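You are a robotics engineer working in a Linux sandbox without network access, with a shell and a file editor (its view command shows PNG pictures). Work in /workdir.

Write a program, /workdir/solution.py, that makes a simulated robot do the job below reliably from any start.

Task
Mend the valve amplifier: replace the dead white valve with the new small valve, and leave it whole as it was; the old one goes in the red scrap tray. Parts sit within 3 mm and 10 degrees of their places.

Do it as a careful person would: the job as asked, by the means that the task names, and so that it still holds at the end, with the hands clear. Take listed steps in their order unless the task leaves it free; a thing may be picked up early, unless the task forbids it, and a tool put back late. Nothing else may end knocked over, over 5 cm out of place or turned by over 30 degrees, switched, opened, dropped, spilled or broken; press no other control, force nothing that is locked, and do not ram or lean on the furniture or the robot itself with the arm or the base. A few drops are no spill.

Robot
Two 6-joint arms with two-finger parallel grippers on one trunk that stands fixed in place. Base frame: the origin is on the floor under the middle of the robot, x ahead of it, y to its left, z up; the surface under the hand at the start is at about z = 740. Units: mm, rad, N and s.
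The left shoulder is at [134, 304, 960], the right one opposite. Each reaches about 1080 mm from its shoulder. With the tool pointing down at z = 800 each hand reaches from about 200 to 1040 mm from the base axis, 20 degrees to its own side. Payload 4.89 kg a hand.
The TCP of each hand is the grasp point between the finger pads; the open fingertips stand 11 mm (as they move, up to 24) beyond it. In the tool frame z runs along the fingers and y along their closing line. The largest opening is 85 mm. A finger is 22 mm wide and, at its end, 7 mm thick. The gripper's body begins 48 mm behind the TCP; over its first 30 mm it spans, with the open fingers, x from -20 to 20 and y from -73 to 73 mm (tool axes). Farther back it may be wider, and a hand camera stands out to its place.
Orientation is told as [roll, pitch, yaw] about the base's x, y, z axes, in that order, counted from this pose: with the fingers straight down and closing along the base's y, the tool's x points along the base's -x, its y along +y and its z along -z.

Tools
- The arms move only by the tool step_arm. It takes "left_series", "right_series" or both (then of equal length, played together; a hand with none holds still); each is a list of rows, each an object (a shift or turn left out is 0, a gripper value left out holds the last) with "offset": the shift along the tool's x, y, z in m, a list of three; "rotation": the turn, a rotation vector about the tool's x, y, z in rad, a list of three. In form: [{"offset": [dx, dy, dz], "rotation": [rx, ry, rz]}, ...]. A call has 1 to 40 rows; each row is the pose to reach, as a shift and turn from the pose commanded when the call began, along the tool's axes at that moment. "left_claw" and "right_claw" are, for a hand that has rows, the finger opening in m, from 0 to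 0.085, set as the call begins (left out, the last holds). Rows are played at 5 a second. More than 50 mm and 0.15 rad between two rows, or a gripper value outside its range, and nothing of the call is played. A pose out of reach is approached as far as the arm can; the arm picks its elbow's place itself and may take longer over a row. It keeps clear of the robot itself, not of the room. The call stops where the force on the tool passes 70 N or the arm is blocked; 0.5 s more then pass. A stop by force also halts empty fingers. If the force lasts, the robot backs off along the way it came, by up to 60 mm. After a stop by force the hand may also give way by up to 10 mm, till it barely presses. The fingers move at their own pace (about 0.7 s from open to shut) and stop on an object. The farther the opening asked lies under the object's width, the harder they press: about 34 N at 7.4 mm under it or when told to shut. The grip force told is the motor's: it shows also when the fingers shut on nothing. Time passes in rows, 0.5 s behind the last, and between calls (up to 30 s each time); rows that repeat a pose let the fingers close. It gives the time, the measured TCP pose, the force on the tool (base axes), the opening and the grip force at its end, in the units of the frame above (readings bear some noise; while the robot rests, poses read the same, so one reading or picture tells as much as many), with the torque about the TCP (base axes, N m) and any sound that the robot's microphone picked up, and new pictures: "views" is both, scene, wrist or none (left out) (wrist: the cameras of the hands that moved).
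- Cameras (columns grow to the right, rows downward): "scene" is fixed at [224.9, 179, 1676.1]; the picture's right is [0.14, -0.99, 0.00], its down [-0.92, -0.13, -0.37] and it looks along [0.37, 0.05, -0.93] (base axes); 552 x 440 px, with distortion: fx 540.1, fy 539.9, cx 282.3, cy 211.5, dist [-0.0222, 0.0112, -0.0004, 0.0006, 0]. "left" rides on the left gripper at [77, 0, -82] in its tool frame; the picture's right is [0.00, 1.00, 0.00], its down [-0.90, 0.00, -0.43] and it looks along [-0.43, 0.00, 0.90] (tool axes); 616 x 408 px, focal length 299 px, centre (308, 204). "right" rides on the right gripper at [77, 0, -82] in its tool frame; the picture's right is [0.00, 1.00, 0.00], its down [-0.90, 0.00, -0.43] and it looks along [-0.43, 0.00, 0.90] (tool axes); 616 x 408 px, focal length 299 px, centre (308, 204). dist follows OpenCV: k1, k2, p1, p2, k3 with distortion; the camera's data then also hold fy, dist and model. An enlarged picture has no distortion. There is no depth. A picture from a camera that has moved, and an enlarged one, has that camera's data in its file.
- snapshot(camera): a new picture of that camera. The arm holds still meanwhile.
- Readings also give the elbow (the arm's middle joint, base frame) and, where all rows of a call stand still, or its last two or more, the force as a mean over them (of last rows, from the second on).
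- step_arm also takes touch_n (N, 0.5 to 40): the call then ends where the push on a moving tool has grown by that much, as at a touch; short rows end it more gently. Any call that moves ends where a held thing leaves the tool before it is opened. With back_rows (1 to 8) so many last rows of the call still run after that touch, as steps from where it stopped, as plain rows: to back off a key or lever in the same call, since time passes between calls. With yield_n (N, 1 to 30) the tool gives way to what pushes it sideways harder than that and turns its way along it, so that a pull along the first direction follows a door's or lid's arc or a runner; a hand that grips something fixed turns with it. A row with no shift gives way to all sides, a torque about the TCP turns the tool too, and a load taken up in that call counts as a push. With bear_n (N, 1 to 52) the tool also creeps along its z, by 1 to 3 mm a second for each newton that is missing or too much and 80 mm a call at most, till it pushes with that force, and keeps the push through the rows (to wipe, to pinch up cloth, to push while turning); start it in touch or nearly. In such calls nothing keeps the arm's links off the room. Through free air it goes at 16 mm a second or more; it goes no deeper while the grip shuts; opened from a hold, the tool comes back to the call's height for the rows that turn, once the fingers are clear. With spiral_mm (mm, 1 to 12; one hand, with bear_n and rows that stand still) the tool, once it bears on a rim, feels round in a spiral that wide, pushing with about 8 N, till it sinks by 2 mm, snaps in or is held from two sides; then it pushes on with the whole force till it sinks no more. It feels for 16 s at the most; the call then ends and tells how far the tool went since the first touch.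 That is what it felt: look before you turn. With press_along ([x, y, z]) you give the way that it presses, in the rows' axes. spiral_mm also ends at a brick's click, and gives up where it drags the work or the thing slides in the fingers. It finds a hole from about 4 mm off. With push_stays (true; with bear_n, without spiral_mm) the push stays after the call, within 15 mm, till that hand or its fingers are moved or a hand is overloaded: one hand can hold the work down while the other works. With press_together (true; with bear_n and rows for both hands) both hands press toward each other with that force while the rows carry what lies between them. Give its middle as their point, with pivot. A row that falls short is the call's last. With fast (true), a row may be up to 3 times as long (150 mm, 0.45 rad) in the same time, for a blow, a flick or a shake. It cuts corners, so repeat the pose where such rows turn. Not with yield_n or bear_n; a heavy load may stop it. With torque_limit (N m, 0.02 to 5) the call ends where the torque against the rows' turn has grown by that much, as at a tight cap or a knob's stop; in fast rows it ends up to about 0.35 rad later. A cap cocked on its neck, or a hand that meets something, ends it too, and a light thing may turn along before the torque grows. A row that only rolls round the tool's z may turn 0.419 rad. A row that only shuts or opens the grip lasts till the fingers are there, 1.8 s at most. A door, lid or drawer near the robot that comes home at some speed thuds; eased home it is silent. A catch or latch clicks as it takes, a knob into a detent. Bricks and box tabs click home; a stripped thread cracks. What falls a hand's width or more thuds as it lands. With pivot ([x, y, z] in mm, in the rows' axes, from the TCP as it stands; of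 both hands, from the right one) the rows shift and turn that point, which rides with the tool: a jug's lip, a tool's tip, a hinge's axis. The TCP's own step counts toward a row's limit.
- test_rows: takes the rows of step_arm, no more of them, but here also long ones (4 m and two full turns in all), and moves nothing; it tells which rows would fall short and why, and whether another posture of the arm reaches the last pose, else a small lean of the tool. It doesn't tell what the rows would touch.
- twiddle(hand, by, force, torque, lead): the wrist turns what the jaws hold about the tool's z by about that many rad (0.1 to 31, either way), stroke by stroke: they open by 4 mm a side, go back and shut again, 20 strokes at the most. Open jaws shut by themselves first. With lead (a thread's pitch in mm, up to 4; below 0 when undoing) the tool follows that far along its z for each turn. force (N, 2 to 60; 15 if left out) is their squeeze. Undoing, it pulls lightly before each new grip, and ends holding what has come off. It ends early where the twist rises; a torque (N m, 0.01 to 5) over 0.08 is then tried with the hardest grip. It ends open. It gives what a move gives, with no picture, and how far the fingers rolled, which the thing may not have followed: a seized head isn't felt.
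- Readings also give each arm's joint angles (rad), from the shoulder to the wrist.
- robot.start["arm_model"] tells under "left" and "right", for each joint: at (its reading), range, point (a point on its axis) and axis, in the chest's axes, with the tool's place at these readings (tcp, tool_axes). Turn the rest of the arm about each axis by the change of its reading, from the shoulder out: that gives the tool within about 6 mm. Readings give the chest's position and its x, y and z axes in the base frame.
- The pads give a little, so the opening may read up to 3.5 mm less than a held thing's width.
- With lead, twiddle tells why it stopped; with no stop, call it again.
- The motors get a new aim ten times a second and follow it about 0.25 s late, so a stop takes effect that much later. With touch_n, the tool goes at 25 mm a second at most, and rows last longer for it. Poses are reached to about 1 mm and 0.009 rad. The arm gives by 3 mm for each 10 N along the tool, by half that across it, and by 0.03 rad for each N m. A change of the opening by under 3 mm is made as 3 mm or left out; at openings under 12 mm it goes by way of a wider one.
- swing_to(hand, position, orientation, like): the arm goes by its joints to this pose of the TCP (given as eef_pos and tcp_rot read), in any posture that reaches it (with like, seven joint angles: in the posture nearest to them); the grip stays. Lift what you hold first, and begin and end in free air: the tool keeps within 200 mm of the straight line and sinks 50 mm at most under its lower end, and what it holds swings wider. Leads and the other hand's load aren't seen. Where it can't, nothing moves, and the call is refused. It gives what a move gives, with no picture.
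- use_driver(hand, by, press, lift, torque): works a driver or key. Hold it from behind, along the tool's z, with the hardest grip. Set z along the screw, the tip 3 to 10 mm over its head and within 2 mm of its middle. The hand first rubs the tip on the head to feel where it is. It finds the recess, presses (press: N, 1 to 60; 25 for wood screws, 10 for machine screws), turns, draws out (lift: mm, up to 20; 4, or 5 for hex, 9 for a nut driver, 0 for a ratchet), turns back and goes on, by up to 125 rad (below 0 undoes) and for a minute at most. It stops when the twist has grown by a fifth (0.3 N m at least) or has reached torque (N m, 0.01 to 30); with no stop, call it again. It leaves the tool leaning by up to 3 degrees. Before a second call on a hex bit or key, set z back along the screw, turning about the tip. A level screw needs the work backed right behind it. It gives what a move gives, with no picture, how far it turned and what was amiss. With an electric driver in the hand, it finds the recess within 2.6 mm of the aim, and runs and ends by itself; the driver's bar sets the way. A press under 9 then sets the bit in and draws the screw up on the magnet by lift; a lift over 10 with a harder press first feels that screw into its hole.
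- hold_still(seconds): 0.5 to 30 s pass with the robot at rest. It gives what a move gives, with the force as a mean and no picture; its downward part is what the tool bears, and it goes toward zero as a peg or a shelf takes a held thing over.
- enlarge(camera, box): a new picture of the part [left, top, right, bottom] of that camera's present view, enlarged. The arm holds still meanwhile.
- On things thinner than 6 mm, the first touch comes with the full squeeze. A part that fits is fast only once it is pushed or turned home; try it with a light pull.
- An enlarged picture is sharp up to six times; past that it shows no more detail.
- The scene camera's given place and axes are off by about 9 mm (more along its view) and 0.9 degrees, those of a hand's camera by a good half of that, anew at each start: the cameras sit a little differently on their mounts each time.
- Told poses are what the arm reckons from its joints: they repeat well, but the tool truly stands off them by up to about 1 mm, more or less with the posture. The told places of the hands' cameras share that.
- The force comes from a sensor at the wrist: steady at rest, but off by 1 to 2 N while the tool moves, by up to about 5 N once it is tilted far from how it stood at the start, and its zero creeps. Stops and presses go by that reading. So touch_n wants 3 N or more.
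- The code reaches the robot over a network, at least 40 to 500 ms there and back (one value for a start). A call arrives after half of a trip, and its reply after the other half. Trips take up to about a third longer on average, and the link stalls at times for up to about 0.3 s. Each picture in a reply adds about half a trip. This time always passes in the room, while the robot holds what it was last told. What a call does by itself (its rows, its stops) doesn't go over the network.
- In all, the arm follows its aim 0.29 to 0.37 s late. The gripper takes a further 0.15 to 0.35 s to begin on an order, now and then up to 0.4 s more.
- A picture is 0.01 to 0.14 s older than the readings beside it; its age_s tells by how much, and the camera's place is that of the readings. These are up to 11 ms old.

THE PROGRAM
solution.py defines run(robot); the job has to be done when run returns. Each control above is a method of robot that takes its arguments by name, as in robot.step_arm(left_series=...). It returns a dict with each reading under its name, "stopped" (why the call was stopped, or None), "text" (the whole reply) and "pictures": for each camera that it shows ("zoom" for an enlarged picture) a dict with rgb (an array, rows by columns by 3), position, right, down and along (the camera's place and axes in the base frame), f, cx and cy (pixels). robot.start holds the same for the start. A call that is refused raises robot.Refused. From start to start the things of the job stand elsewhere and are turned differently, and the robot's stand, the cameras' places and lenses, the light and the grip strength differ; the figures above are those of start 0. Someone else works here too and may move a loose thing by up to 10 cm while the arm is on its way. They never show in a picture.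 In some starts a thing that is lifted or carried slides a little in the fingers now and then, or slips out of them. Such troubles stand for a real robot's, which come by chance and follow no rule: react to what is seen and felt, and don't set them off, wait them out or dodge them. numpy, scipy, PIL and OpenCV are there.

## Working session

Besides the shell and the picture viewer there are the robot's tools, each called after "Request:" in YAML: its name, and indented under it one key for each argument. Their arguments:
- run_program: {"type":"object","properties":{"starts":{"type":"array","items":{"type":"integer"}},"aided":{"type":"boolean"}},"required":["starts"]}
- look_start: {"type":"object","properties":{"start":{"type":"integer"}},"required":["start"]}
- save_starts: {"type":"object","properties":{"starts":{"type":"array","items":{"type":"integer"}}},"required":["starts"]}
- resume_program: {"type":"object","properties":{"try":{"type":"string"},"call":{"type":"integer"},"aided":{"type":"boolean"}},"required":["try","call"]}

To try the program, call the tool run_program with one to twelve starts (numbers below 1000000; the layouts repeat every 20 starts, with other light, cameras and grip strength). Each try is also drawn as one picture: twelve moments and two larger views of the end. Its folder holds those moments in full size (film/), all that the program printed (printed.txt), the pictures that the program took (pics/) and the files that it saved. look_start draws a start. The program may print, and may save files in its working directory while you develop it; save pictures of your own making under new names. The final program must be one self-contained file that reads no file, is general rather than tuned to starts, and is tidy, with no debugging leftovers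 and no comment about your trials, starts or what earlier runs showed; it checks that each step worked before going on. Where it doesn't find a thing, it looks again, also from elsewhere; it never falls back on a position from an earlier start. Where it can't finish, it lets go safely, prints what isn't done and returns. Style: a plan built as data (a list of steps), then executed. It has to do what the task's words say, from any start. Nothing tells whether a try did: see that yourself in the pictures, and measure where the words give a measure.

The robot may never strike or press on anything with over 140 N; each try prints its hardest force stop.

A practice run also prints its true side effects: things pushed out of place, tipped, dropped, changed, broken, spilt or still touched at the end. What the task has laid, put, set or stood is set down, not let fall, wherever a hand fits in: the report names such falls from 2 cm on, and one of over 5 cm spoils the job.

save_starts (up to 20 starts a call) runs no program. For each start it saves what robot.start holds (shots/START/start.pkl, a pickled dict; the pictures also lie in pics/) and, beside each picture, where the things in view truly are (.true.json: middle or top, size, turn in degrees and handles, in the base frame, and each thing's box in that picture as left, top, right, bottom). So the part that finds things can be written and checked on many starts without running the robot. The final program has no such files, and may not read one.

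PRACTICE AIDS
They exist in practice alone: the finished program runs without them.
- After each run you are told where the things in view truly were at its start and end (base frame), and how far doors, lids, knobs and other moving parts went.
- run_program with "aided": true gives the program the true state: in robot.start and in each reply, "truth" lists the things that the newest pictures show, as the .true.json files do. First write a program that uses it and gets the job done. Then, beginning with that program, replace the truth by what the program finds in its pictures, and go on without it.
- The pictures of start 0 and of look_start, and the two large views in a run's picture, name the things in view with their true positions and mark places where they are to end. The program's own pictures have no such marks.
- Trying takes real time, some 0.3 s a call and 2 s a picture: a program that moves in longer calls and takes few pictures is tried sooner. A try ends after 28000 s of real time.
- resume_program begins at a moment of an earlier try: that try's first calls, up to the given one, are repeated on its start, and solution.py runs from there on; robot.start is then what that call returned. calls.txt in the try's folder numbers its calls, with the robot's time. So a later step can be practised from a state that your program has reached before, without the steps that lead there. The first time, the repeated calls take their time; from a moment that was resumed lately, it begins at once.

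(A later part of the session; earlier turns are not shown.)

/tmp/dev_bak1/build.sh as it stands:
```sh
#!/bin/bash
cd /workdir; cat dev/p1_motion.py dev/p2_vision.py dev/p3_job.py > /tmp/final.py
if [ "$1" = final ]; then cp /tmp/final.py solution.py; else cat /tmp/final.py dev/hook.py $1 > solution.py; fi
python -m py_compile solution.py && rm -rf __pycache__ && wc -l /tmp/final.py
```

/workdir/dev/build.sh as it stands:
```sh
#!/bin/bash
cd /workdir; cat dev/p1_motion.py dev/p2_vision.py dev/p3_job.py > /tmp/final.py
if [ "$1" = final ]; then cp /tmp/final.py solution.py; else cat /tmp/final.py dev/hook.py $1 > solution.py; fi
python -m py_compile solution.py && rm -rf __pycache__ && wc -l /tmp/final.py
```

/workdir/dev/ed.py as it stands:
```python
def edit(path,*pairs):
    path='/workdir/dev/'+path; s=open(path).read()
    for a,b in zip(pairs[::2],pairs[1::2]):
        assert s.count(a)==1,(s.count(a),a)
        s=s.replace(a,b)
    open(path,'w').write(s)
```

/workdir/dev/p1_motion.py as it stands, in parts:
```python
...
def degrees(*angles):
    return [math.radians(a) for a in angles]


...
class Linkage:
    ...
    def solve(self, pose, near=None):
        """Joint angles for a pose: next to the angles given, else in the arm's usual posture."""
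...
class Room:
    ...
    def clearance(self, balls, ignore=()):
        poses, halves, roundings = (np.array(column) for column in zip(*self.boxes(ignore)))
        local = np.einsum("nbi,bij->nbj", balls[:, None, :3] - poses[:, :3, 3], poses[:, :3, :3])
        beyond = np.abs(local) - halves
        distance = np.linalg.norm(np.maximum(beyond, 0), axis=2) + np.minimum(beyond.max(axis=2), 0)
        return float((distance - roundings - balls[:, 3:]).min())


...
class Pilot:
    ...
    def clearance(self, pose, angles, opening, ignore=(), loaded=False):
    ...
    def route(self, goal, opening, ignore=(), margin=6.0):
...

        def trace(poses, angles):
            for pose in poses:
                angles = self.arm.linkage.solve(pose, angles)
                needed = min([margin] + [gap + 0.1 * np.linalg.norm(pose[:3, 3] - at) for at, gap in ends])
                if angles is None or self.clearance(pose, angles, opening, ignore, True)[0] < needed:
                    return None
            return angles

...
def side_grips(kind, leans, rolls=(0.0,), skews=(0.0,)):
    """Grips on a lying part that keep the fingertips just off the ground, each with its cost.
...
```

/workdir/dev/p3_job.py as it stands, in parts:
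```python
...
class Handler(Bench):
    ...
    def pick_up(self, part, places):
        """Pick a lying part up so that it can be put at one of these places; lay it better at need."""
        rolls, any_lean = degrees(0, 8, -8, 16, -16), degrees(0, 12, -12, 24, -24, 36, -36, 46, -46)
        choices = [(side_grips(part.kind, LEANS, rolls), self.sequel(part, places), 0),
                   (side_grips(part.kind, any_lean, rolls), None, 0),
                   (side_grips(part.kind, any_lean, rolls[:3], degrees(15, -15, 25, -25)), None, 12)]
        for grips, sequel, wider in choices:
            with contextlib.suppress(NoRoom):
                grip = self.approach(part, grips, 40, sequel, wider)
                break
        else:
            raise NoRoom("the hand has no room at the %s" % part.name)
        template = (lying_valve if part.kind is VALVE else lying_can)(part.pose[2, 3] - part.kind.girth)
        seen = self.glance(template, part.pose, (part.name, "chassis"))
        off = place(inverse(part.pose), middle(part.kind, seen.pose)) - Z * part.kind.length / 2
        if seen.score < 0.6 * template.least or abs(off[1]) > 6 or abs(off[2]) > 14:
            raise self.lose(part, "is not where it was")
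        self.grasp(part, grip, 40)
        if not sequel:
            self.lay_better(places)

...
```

```bash
cd /workdir && python - <<'E'
import sys; sys.path.insert(0,'/workdir/dev')
from ed import edit
edit('p1_motion.py','''        def trace(poses, angles):
            for pose in poses:
                angles = self.arm.linkage.solve(pose, angles)
                needed = min([margin] + [gap + 0.1 * np.linalg.norm(pose[:3, 3] - at) for at, gap in ends])
                if angles is None or self.clearance(pose, angles, opening, ignore, True)[0] < needed:
''','''        def needed(pose):
            """The margin, but less near an end that is itself tight."""
            near = [(gap, np.linalg.norm(pose[:3, 3] - at)) for at, gap in ends]
            return min(margin, *(min(gap + 0.1 * way, max(gap, 0.1 * way - 12, 0)) for gap, way in near))

        def trace(poses, angles):
            for pose in poses:
                angles = self.arm.linkage.solve(pose, angles)
                if angles is None or self.clearance(pose, angles, opening, ignore, True)[0] < needed(pose):
''')
E
dev/mk 133,160-179 155,180-199; echo slips; dev/mk 0-9 10-19 0.08
```

```text
162 FAIL S[732. 178.] v[ 97. 263.] -174 b[ 82. 330.] calls 45 cpu 26 c90/0 d40/1 ['the hand has no room at the new valve', 'Not done: stand the new valve in its blo']
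172 FAIL S[583. 145.] v[-36. 359.] 10 b[  2. 308.] calls 46 cpu 21 c90/0 d40/1 ['the hand has no room at the new valve', 'Not done: stand the new valve in its blo']
slips
1 ok S[825. 115.] v[-53. 356.] 35 b[ 10. 277.] calls 98 cpu 14 c90/0 DROP [ -5.6 -36.3  46. ] c90/0 d40/1 n-36/0 n40/0 n90/0 c90/0 ['the can has slipped out of the fingers']
2 ok S[725. 215.] v[157. 343.] 24 b[-99. 290.] calls 157 cpu 27 c90/0 d40/1 DROP [ -42.8 -311.2  -39. ] d19/2 DROP [   0.2 -182.   -39. ] d0/2 DROP [-109.3   41.   -39. ] d19/2 n-36/0 n40/0 DROP [-52.  349.7 -39. ] n26/3 n90/0 c90/0 DROP [-35.6  10.6  46. ] c90/0 DROP [-4.4 36.4 46. ] c90/0 ['the dead valve has slipped out of th
3 ok S[625. 215.] v[ 96. 398.] -38 b[  8. 282.] calls 91 cpu 10 c90/0 d40/1 n33/0 n90/0 c90/0 DROP [ 10.5 -54.9  46. ] c90/0 ['the can has slipped out of the fingers']
4 ok S[675. 115.] v[-180.  199.] -196 b[108. 329.] calls 90 cpu 14 c90/0 DROP [-173.6  -52.6  -34.5] c40/1 d40/1 n26/0 n78/2 c90/0 ['the can has slipped out of the fingers']
5 ok S[675. 115.] v[ 96. 399.] -16 b[ 82. 282.] calls 97 cpu 21 c90/0 d40/1 DROP [-26.3  29.4  16. ] d40/2 n32/2 n40/0 n90/0 c90/0 ['the dead valve has slipped out of the fingers']
6 ok S[625. 215.] v[126. 330.] -255 b[-15. 288.] calls 119 cpu 24 c90/0 DROP [ 30.9 -53.   20.5] c26/3 DROP [ 36.5 -54.2  20.5] c0/1 c40/0 d40/1 n-12/0 n40/0 n90/0 c90/0 ['the can has slipped out of the fingers']
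7 ok S[675. 165.] v[ 35. 397.] -23 b[-57. 297.] calls 190 cpu 23 c90/0 DROP [-26.3  27.2  20.5] c40/2 d40/1 n40/1 n90/0 DROP [-14.9  23.5  16. ] n-34/3 DROP [-26.2  -0.6  16. ] n40/2 n90/0 DROP [-27.1 -31.3  16. ] n-12/2 n40/0 DROP [  5.  334.6 -39. ] n-12/0 n40/0 n90/0 c90/0 DROP [-28.8 -47.   46. ] c90/0 ['the can has slipped 
8 ok S[825. 115.] v[-97. 339.] -154 b[ 34. 279.] calls 133 cpu 51 c90/0 DROP [-181.9  -36.6  -34.5] c33/1 DROP [-183.2  -14.5  -34.5] c40/0 d40/1 DROP [  69.5 -210.1  -39. ] d24/4 d40/1 n47/1 n86/0 c90/0 DROP [15.2 59.3 46. ] c90/2 ['the can has slipped out of the fingers', 'the dead valve has slipped out of the fingers', 'the c
9 FAIL S[575. 165.] v[ 98. 280.] -132 b[-57. 288.] calls 69 cpu 27 c90/0 d40/1 n0/1 n40/0 DROP [-16.1 332.9 -39. ] ['the new valve has slipped out of the fingers', 'the hand has no room at the new valve', 'Not done: stand the new valve in its blo']
10 ok S[825. 115.] v[-146.  294.] -10 b[ 87. 311.] calls 102 cpu 17 c90/0 d40/1 n40/0 DROP [ 40.2 349.4 -39. ] n-24/2 n26/0 n82/1 c90/0 ['the new valve has slipped out of the fingers']
12 ok S[625. 165.] v[-126.  170.] 101 b[ 38. 302.] calls 101 cpu 11 c90/0 d40/1 n26/0 DROP [-184.9  111.7  -39. ] n40/0 DROP [-180.   100.9  -39. ] n40/0 n90/0 c90/0 ['the new valve has slipped out of the fingers']
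13 ok S[625. 165.] v[104. 331.] -81 b[ 14. 279.] calls 89 cpu 10 c90/0 d40/1 n12/0 DROP [-118.1  167.5  -39. ] n33/0 n90/0 c90/0 ['the new valve has slipped out of the fingers']
14 ok S[725. 115.] v[197. 345.] -87 b[  5. 331.] calls 97 cpu 25 c90/0 d40/1 DROP [-8.9 58.2 16. ] d0/2 d40/1 n26/0 n78/1 c90/0 ['the dead valve has slipped out of the fingers']
15 ok S[625. 115.] v[-91. 340.] 55 b[-60. 292.] calls 188 cpu 22 c90/0 DROP [-117.   -76.2   -9. ] d40/1 n-24/2 n40/0 n86/0 DROP [-39.7 -34.5  16. ] n40/2 n86/0 DROP [-59.7 379.8 -39. ] n33/1 n82/0 DROP [-37.8  20.9  16. ] n40/2 DROP [-106.8  208.1  -39. ] n-12/0 n40/0 n86/0 c90/0 ['the can has slipped out of the fingers', 'the 
16 ok S[625. 115.] v[  4. 390.] -82 b[ 47. 283.] calls 192 cpu 29 c90/0 DROP [-121.2  -82.5  -34.5] c40/0 d40/1 n33/0 DROP [106.  320.8 -39. ] n33/1 n90/0 DROP [139.5 308.9 -39. ] n26/1 DROP [125.1 310.5 -39. ] n26/3 DROP [121.6 287.3 -39. ] n-12/2 n40/0 DROP [ 46.8 349.6 -39. ] n-36/1 n40/0 n90/0 c90/0 ['the can has slipped out
17 ok S[725. 115.] v[-53. 342.] -176 b[101. 302.] calls 202 cpu 96 c90/0 d40/1 DROP [  48.1 -193.7  -39. ] d0/3 d40/1 DROP [-189.9  162.9  -39. ] d40/1 n33/1 DROP [-27.8 337.7 -39. ] n-24/0 DROP [-15.9 331.8 -39. ] n-12/0 DROP [-113.3  156.8  -39. ] n33/1 DROP [144.6 326.3 -39. ] n-12/3 n33/1 DROP [120.6 386.3 -39. ] n-36/0 n33/
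19 ok S[725. 115.] v[-128.  151.] 91 b[ 31. 319.] calls 105 cpu 15 c90/0 d40/1 n26/1 n82/1 DROP [ 10.2 -29.3  16. ] n40/2 n82/1 c90/0 ['the new valve has slipped out of the fingers']
```

```bash
cd /workdir && python - <<'E'
import sys; sys.path.insert(0,'/workdir/dev')
from ed import edit
edit('p3_job.py','''                   (side_grips(part.kind, any_lean, rolls[:3], degrees(15, -15, 25, -25)), None, 12)]''','''                   (side_grips(part.kind, any_lean, rolls[:3], degrees(15, -15, 25, -25)), None, 10),
                   (side_grips(part.kind, any_lean, rolls, degrees(0, 10, -10)), None, -9)]''')
E
dev/build.sh; dev/mk 162 172
```

```text
1504 /tmp/final.py
162 FAIL S[732. 178.] v[ 97. 263.] -174 b[ 82. 330.] calls 45 cpu 38 c90/0 d40/1 ['the hand has no room at the new valve', 'Not done: stand the new valve in its blo']
172 FAIL S[583. 145.] v[-36. 359.] 10 b[  2. 308.] calls 46 cpu 32 c90/0 d40/1 ['the hand has no room at the new valve', 'Not done: stand the new valve in its blo']
```

Request:
run_program:
  starts: [1,4,5,8,15,18]
  aided: true

```text
start 1: the program ran to its end; ended at 353 s after 178 calls; force stops 0; side effects: none; picture: runs/016_start1/film.png
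truly, at the start (base frame, mm): big power valve middle [825.0, 232.0, 848.0], turned -90.0 degrees; big power valve middle [825.0, 292.0, 848.0], turned -90.0 degrees; new small valve middle [772.0, 471.0, 756.0], turned 113.0 degrees; blue shielding can middle [825.0, 115.0, 841.0], turned -90.0 degrees; dead white valve middle [825.0, 115.0, 839.0], turned -90.0 degrees; scrap tray top [773.0, -78.0, 744.0], turned -92.0 degrees
truly, at the end (base frame, mm): big power valve middle [825.0, 232.0, 848.0], turned -90.0 degrees; big power valve middle [825.0, 292.0, 848.0], turned -90.0 degrees; new small valve middle [825.0, 115.0, 839.0], turned -91.0 degrees; blue shielding can middle [673.0, 71.0, 786.0], turned -54.0 degrees; dead white valve middle [772.0, -87.0, 760.0], turned 85.0 degrees; scrap tray top [773.0, -78.0, 744.0], turned -92.0 degrees; red scrap tray middle [773.0, -78.0, 756.0], turned -92.0 degrees; valve amplifier chassis middle [856.0, 170.0, 803.0], turned -90.0 degrees; red jack plug middle [794.0, -211.0, 747.0], turned 179.0 degrees; yellow jack plug middle [838.0, -193.0, 747.0], turned 179.0 degrees; green jack plug middle [882.0, -209.0, 747.0], turned 179.0 degrees; valve block middle [835.0, 392.0, 751.0], turned -98.0 degrees; purple jack plug middle [926.0, -199.0, 747.0], turned 179.0 degrees; valve leaflet middle [1078.0, 178.0, 873.0], turned -91.0 degrees
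take the can off and stand it aside: the can has slipped out of the fingers
short 0.5670223325763573
short 0.901074404271526
short 1.9726583634711687
short 4.380987886343291
pushed 3.180987886343246    snap
put the can back on: the can has slipped out of the fingers
short 3.3035791451198975
put the can back on: the can does not go over the valve
put the can back on: the can does not go over the valve
put the can back on: the can does not go over the valve
put the can back on: the can does not go over the valve
put the can back on: the can does not go over the valve
short 3.1949205073465237
Not done: put the can back on; see that the dead valve is still in the tray; draw the hand back

start 4: the program ran to its end; ended at 448 s after 193 calls; force stops 0; side effects: none; picture: runs/016_start4/film.png
truly, at the start (base frame, mm): big power valve middle [675.0, 232.0, 848.0], turned -90.0 degrees; big power valve middle [675.0, 292.0, 848.0], turned -90.0 degrees; new small valve middle [495.0, 314.0, 756.0], turned -118.0 degrees; blue shielding can middle [675.0, 115.0, 841.0], turned -90.0 degrees; dead white valve middle [675.0, 115.0, 839.0], turned -90.0 degrees; scrap tray top [602.0, -85.0, 744.0], turned -88.0 degrees; red scrap tray middle [602.0, -85.0, 756.0], turned -88.0 degrees; red jack plug middle [644.0, -211.0, 747.0], turned 179.0 degrees; yellow jack plug middle [688.0, -193.0, 747.0], turned 179.0 degrees; valve amplifier chassis middle [706.0, 170.0, 803.0], turned -90.0 degrees; green jack plug middle [732.0, -209.0, 747.0], turned 179.0 degrees; valve block middle [783.0, 444.0, 751.0], turned -100.0 degrees; purple jack plug middle [776.0, -199.0, 747.0], turned 179.0 degrees
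truly, at the end (base frame, mm): big power valve middle [675.0, 232.0, 848.0], turned -90.0 degrees; big power valve middle [675.0, 292.0, 848.0], turned -90.0 degrees; new small valve middle [675.0, 115.0, 839.0], turned -89.0 degrees; blue shielding can middle [675.0, 115.0, 841.0], turned -90.0 degrees; dead white valve middle [604.0, -85.0, 760.0], turned 94.0 degrees; scrap tray top [602.0, -85.0, 744.0], turned -88.0 degrees; valve amplifier chassis middle [706.0, 170.0, 803.0], turned -90.0 degrees; red scrap tray middle [602.0, -85.0, 756.0], turned -88.0 degrees; red jack plug middle [644.0, -211.0, 747.0], turned 179.0 degrees; yellow jack plug middle [688.0, -193.0, 747.0], turned 179.0 degrees
short 0.2558179386364827
short 1.5711867688912662
short 1.2551939456857326
short 19.23674144720792
after spiral 11.236741447207919
short 19.43674144720785
after spiral 11.736741447207919
short 18.93674144720785
after spiral 12.43674144720785
push the new valve home: the new valve does not go in
short 4.998104271513512
push the new valve home: the new valve does not stand
short None
push the new valve home: the new valve found no footing
short -9.361170544397282
push the new valve home: the new valve's stripe is not to be seen
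short 2.7910688448436076
pushed 1.3910688448436304    snap
short 1.72239732414414
pushed -4.077602675855815    snap
can 0.958215057849884 [ 0.6 -0.2 -0.9]
The valve is replaced.

start 5: the program ran to its end; ended at 276 s after 136 calls; force stops 0; side effects: none; picture: runs/016_start5/film.png
truly, at the start (base frame, mm): big power valve middle [675.0, 232.0, 848.0], turned -90.0 degrees; big power valve middle [675.0, 292.0, 848.0], turned -90.0 degrees; new small valve middle [771.0, 514.0, 756.0], turned 62.0 degrees; blue shielding can middle [675.0, 115.0, 841.0], turned -90.0 degrees; dead white valve middle [675.0, 115.0, 839.0], turned -90.0 degrees; scrap tray top [674.0, -74.0, 744.0], turned -84.0 degrees; red scrap tray middle [674.0, -74.0, 756.0], turned -84.0 degrees
truly, at the end (base frame, mm): big power valve middle [675.0, 232.0, 848.0], turned -90.0 degrees; big power valve middle [675.0, 292.0, 848.0], turned -90.0 degrees; new small valve middle [675.0, 115.0, 839.0], turned -89.0 degrees; blue shielding can middle [675.0, 115.0, 841.0], turned -90.0 degrees; dead white valve middle [675.0, -73.0, 760.0], turned 99.0 degrees; scrap tray top [674.0, -74.0, 744.0], turned -84.0 degrees; valve amplifier chassis middle [706.0, 170.0, 803.0], turned -90.0 degrees; red scrap tray middle [674.0, -74.0, 756.0], turned -84.0 degrees; red jack plug middle [644.0, -211.0, 747.0], turned 179.0 degrees; valve leaflet middle [961.0, 85.0, 873.0], turned -99.0 degrees; valve block middle [757.0, 397.0, 751.0], turned -119.0 degrees; yellow jack plug middle [688.0, -193.0, 747.0], turned 179.0 degrees
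short 0.15696402637922802
short 1.019277175979596
short 1.735594387153924
short 1.3543797113069331
short 3.879322046384573
pushed 2.5793220463846183    snap
short 1.3727996476296767
pushed -4.927200352370278    snap
can 0.9507389664649963 [ 0.7 -0.1 -0.9]
The valve is replaced.

start 8: the program ran to its end; ended at 231 s after 121 calls; force stops 0; side effects: none; picture: runs/016_start8/film.png
truly, at the start (base frame, mm): big power valve middle [825.0, 232.0, 848.0], turned -90.0 degrees; big power valve middle [825.0, 292.0, 848.0], turned -90.0 degrees; new small valve middle [728.0, 454.0, 756.0], turned -76.0 degrees; blue shielding can middle [825.0, 115.0, 841.0], turned -90.0 degrees; dead white valve middle [825.0, 115.0, 839.0], turned -90.0 degrees; scrap tray top [909.0, -87.0, 744.0], turned -85.0 degrees
truly, at the end (base frame, mm): big power valve middle [825.0, 232.0, 848.0], turned -90.0 degrees; big power valve middle [825.0, 292.0, 848.0], turned -90.0 degrees; new small valve middle [825.0, 115.0, 839.0], turned -91.0 degrees; blue shielding can middle [825.0, 115.0, 841.0], turned -90.0 degrees; dead white valve middle [908.0, -96.0, 760.0], turned 93.0 degrees; scrap tray top [909.0, -87.0, 744.0], turned -85.0 degrees; valve amplifier chassis middle [856.0, 170.0, 803.0], turned -90.0 degrees; red scrap tray middle [909.0, -87.0, 756.0], turned -85.0 degrees; valve block middle [859.0, 394.0, 751.0], turned -75.0 degrees; yellow jack plug middle [838.0, -193.0, 747.0], turned 179.0 degrees
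short -0.27895036412655827
short 0.4437142573962092
short 2.477318807445613
short 4.231458625713117
pushed 2.9314586257131623    snap
short 0.5895662127861669
pushed -5.510433787213856    snap
can 0.9659785628318787 [ 0.7  0.1 -1.1]
The valve is replaced.

start 15: the program ran to its end; ended at 253 s after 135 calls; force stops 0; side effects: none; picture: runs/016_start15/film.png
truly, at the start (base frame, mm): big power valve middle [625.0, 232.0, 848.0], turned -90.0 degrees; big power valve middle [625.0, 292.0, 848.0], turned -90.0 degrees; new small valve middle [534.0, 455.0, 756.0], turned 133.0 degrees; blue shielding can middle [625.0, 115.0, 841.0], turned -90.0 degrees; dead white valve middle [625.0, 115.0, 839.0], turned -90.0 degrees; scrap tray top [620.0, -64.0, 744.0], turned -87.0 degrees; red scrap tray middle [620.0, -64.0, 756.0], turned -87.0 degrees; valve block middle [565.0, 407.0, 751.0], turned -115.0 degrees; valve amplifier chassis middle [656.0, 170.0, 803.0], turned -90.0 degrees; yellow jack plug middle [638.0, -193.0, 747.0], turned 179.0 degrees; red jack plug middle [594.0, -211.0, 747.0], turned 179.0 degrees; green jack plug middle [682.0, -209.0, 747.0], turned 179.0 degrees; purple jack plug middle [726.0, -199.0, 747.0], turned 179.0 degrees
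truly, at the end (base frame, mm): big power valve middle [625.0, 232.0, 848.0], turned -90.0 degrees; big power valve middle [625.0, 292.0, 848.0], turned -90.0 degrees; new small valve middle [625.0, 115.0, 839.0], turned -90.0 degrees; blue shielding can middle [625.0, 115.0, 841.0], turned -91.0 degrees; dead white valve middle [619.0, -56.0, 760.0], turned 97.0 degrees; scrap tray top [620.0, -64.0, 744.0], turned -87.0 degrees; valve amplifier chassis middle [656.0, 170.0, 803.0], turned -90.0 degrees; red scrap tray middle [620.0, -64.0, 756.0], turned -87.0 degrees; red jack plug middle [594.0, -211.0, 747.0], turned 179.0 degrees; valve block middle [565.0, 407.0, 751.0], turned -115.0 degrees; yellow jack plug middle [638.0, -193.0, 747.0], turned 179.0 degrees
short 0.11172769854692888
short 0.5723459709744247
short 1.1106411551851352
short 2.2648296686509184
short 4.368451627504783
pushed 2.9684516275046917    snap
short 1.2020892994039514
pushed -4.697910700596026    snap
can 0.9521930813789368 [ 0.8 -0.  -0.7]
The valve is replaced.

start 18: the program ran to its end; ended at 351 s after 134 calls; force stops 0; side effects: none; picture: runs/016_start18/film.png
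truly, at the start (base frame, mm): big power valve middle [525.0, 232.0, 848.0], turned -90.0 degrees; big power valve middle [525.0, 292.0, 848.0], turned -90.0 degrees; new small valve middle [466.0, 395.0, 756.0], turned 148.0 degrees; blue shielding can middle [525.0, 115.0, 841.0], turned -90.0 degrees; dead white valve middle [525.0, 115.0, 839.0], turned -90.0 degrees; scrap tray top [643.0, -70.0, 744.0], turned -88.0 degrees; red scrap tray middle [643.0, -70.0, 756.0], turned -88.0 degrees; valve amplifier chassis middle [556.0, 170.0, 803.0], turned -90.0 degrees; yellow jack plug middle [538.0, -193.0, 747.0], turned 179.0 degrees; valve block middle [575.0, 395.0, 751.0], turned -97.0 degrees; purple jack plug middle [626.0, -199.0, 747.0], turned 179.0 degrees; green jack plug middle [582.0, -209.0, 747.0], turned 179.0 degrees; red jack plug middle [494.0, -211.0, 747.0], turned 179.0 degrees; valve leaflet middle [801.0, 240.0, 873.0], turned -87.0 degrees
truly, at the end (base frame, mm): big power valve middle [525.0, 232.0, 848.0], turned -90.0 degrees; big power valve middle [525.0, 292.0, 848.0], turned -90.0 degrees; new small valve middle [525.0, 115.0, 839.0], turned -90.0 degrees; blue shielding can middle [525.0, 115.0, 841.0], turned -90.0 degrees; dead white valve middle [643.0, -63.0, 760.0], turned 94.0 degrees; scrap tray top [643.0, -70.0, 744.0], turned -88.0 degrees; valve amplifier chassis middle [556.0, 170.0, 803.0], turned -90.0 degrees; red jack plug middle [494.0, -211.0, 747.0], turned 179.0 degrees; yellow jack plug middle [538.0, -193.0, 747.0], turned 179.0 degrees; green jack plug middle [582.0, -209.0, 747.0], turned 179.0 degrees; red scrap tray middle [643.0, -70.0, 756.0], turned -88.0 degrees; purple jack plug middle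 [626.0, -199.0, 747.0], turned 179.0 degrees; valve block middle [574.0, 395.0, 751.0], turned -97.0 degrees; valve leaflet middle [801.0, 240.0, 873.0], turned -87.0 degrees
short -0.20902395385780892
short 1.0816048106020162
short 0.7871072874492029
short 3.274675304506104
short 15.214971086220999
after spiral 3.8149710862210213
pushed 3.014971086221067     snap
short 1.4776378125961855
pushed -3.72236218740386    snap
can 0.9556136131286621 [ 0.6  0.1 -0.9]
The valve is replaced.
```

```bash
cd /workdir && cat > dev/lg <<'E'
#!/bin/bash
# lg run from to  [all]
f=$(ls -d /workdir/runs/$1 | head -1)/log.txt
awk -v a=${2:-0} -v b=${3:-9999} '{s=substr($0,2,3)+0; if (substr($0,1,1)!="[" || (s>=a && s<=b)) print}' $f | { if [ -z "$4" ]; then grep -v "  arm .*o [0-9.]*  *$"; else cat; fi; } | sed 's/the force on the tool changed by as much as was asked.*/TOUCH/; s/  */ /g; s/^\[ *\([0-9]*\) [0-9.]*\]/\1/; s/\.0\([],]\)/\1/g; s/ cpu .*//; s/\[ /[/g; s/ small valve//; s/ white valve//; s/blue shielding //' | awk '$2=="align"{if($3==n){if($4>s){s=$4;l=$0}}else{if(l)print l;n=$3;s=$4;l=$0};next}{if(l)print l;l="";n="";print}END{if(l)print l}' | cut -c1-${W:-150}
E
dev/lg 016_start1 20 40; echo ...; dev/lg 016_start1 126 160
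```

```text
20 reach cost 0.01 [825. 114.9 918. ] z[0 0 -100] x[-100 0 0]
21 align 9 0.93 [825.6 114.7 794.5] z[0 0 100] x[-100 0 0]
21 note can socket mid [825.6 114.7 840.5] z[0. 0. 100.]
24 held can in tool [0.1 -0. 68. ] z[0 0 -100] x[100 1 0]
25 align 10 0.97 [825.7 114.8 794.7] z[1 0 100] x[-100 0 1]
25 held can in tool [-0. -0.1 67.8] z[-1 0 -100] x[100 1 -1]
26 arm 14 {} [825.7, 115.1, 961.9] [-0.002, -0.002, 0.007] F [-0.6, -1, -1.1] o 40.4 pop
26 truth can [825, 115, 941] -90.0 0
27 arm 13 {} [675.6, 68.6, 855.5] [0.005, -0.006, 0.007] F [-0.1, -0.6, 3.3] o 30.4 stopped in row 12 (left hand): the held thing left the tool; the c
27 truth can [674, 70, 787] -89.0 3
27 note can lost mid [676.1 68.6 833.7] z[0. -0. 100.]
28 truth can [674, 68, 786] -89.0 0
28 PRINT take the can off and stand it aside: the can has slipped out of the fingers
28 STEP take the can off and stand it aside
28 note can lost mid [676.1 68.6 833.7] z[0. -0. 100.]
29 reach cost 0.08 [681.6 69. 1034.6] z[-34 0 -94] x[-94 0 34]
30 search [11] rim 0.89 [675. 68.2 740. ] 0
30 search [11] rim 0.44 [676.1 68.2 740. ] 0
30 search [11] rim 0.25 [806. 290.9 795. ] 0
30 search [11] rim 0.23 [802.8 309.9 795. ] 0
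30 search [11] body 0.48 [667. 50.7 760.5] 47
30 search [11] body 0.54 [668. 49.7 760.5] 49
30 search [11] body 0.20 [770.2 187.1 815.5] -110
30 search [11] body 0.20 [770.2 162.1 815.5] -110
31 reach cost 0.03 [695.9 68.6 875.3] z[-34 0 -94] x[-94 0 34]
32 search [12] rim 0.88 [675.6 67.6 740. ] 0
32 align 12 0.67 [674.6 68. 740. ] z[0 0 100] x[99 -14 0]
32 note can standing mid [674.6 68. 786. ] z[0. 0. 100.]
32 STEP find the way round that the socket is keyed
33 reach cost 0.07 [810.7 115.3 890.8] z[25 0 -97] x[-97 0 -25]
34 align 13 1.00 [825.2 114.8 796.9] z[0 0 100] x[-100 0 0]
34 stripe 13 1.23 179.8
34 note dead valve socket mid [825. 114.9 839. ] z[0. 0. 100.]
34 STEP lay the dead valve in the red tray
35 reach cost 0.84 [740.5 -75.1 872.8] z[5 0 -100] x[-100 0 -5]
36 search [14] floor 0.82 [772.9 -77.9 740. ] -1
37 reach cost 1.89 [775.2 133.2 894.5] z[72 -26 -64] x[-60 22 -77]
40 held dead valve in tool [41.1 0. 48.9] z[-76 0 -64] x[60 -35 -72]
...
126 search [42] body 0.90 [657.9 10.3 760.5] 73
126 align 42 0.84 [644.1 -37.6 760.5] z[28 96 0] x[0 0 100]
126 note can lying mid [656.9 6.6 760.5] z[28. 96. 0.]
127 reach cost 1.13 [670.8 54.4 809.1] z[-18 -62 -77] x[-21 -74 64]
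128 search [43] body 0.81 [658.2 -0. 760.5] 76
128 align 43 0.91 [643.4 -38. 760.5] z[28 96 0] x[0 0 100]
131 held can in tool [43. 0. 43.6] z[-77 0 -64] x[64 0 -77]
132 align 44 0.98 [644. -37.6 759.6] z[28 96 2] x[-1 -2 100]
132 held can in tool [42.4 -0.3 44.4] z[-75 0 -66] x[66 0 -75]
133 truth can [656, 5, 801] -16.0 90
134 truth can [644, 68, 820] 52.0 179
134 reach cost 0.31 [643.1 65.1 836.1] z[19 73 -66] x[-17 -63 -75]
135 align 45 1.00 [644.4 69.1 776.3] z[-1 -3 100] x[-26 -97 -3]
135 held can in tool [42. -0.1 43. ] z[-73 0 -68] x[68 0 -73]
136 truth can [645, 70, 819] 52.0 177
137 arm 22 {'touch_n': 5} [643.8, 67.3, 803.3] [-0.004, -0.822, 1.315] F [-3, 2.2, 2.2] o 41.2 stopped in row 13 (left hand): TOUCH
137 truth can [645, 70, 787] 52.0 177
137 PRINT short 3.3035791451198975
138 truth can [644, 68, 786] 52.0 180
138 note can standing mid [644.8 70.5 786. ] z[0. 0. 100.]
140 align 46 0.93 [645.2 70.3 741.3] z[0 0 100] x[-26 -97 0]
140 note can standing mid [645.2 70.3 787.3] z[0. 0. 100.]
141 reach cost 0.07 [645.2 70.3 864.3] z[0 0 -100] x[-26 -97 0]
142 align 47 0.39 [644.6 68.6 741.4] z[0 0 100] x[-26 -97 0]
142 note can standing mid [644.6 68.6 787.4] z[0. 0. 100.]
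145 truth can [645, 67, 786] 52.0 180
145 held can in tool [-0.3 0. 68.4] z[1 0 -100] x[100 0 1]
146 align 48 0.54 [644.7 69. 741.5] z[1 0 100] x[-26 -97 0]
146 held can in tool [-0.7 -0.1 68.3] z[0 0 -100] x[100 0 0]
147 truth can [644, 68, 816] 52.0 180
148 truth can [823, 116, 945] -23.0 179
148 reach cost 0.14 [824.5 115.1 968.3] z[0 0 -100] x[-100 0 0]
149 align 49 0.63 [823.9 115.3 899.8] z[3 0 100] x[-100 0 3]
149 held can in tool [-0.4 -0.1 67.7] z[0 0 -100] x[100 0 0]
150 truth can [823, 115, 935] -24.0 179
151 arm 17 {'touch_n': 6} [825.3, 115.6, 944.6] [-0.002, -0.002, -0.005] F [0.7, -0.3, 0.6] o 41.6 stopped in row 6 (left hand): TOUCH
151 truth can [824, 115, 921] -24.0 179
152 truth can [823, 115, 944] -24.0 179
152 PRINT put the can back on: the can does not go over the valve
152 STEP put the can back on
153 truth can [824, 115, 944] -24.0 180
153 reach cost 0.01 [824.9 115.1 967.7] z[0 0 -100] x[-100 0 0]
154 align 50 0.63 [824.6 114.6 900.3] z[0 0 100] x[-100 0 0]
154 held can in tool [-0.3 -0.2 67.5] z[1 0 -100] x[100 0 1]
155 truth can [824, 115, 935] -24.0 180
156 arm 17 {'touch_n': 6} [825.6, 115.1, 944.9] [0.003, 0.002, -0.005] F [0.2, -0.4, 0.4] o 41.6 stopped in row 6 (left hand): TOUCH
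156 truth can [825, 115, 921] -24.0 180
157 truth can [824, 115, 944] -24.0 180
157 PRINT put the can back on: the can does not go over the valve
157 STEP put the can back on
158 truth can [824, 115, 944] -23.0 180
158 reach cost 0.01 [825.1 115.2 967.5] z[-1 0 -100] x[-100 0 1]
159 align 51 0.65 [824.5 115.1 899.6] z[0 0 100] x[-100 0 0]
159 held can in tool [-0.5 -0.2 67.5] z[1 0 -100] x[100 0 1]
160 truth can [824, 115, 935] -23.0 180
```

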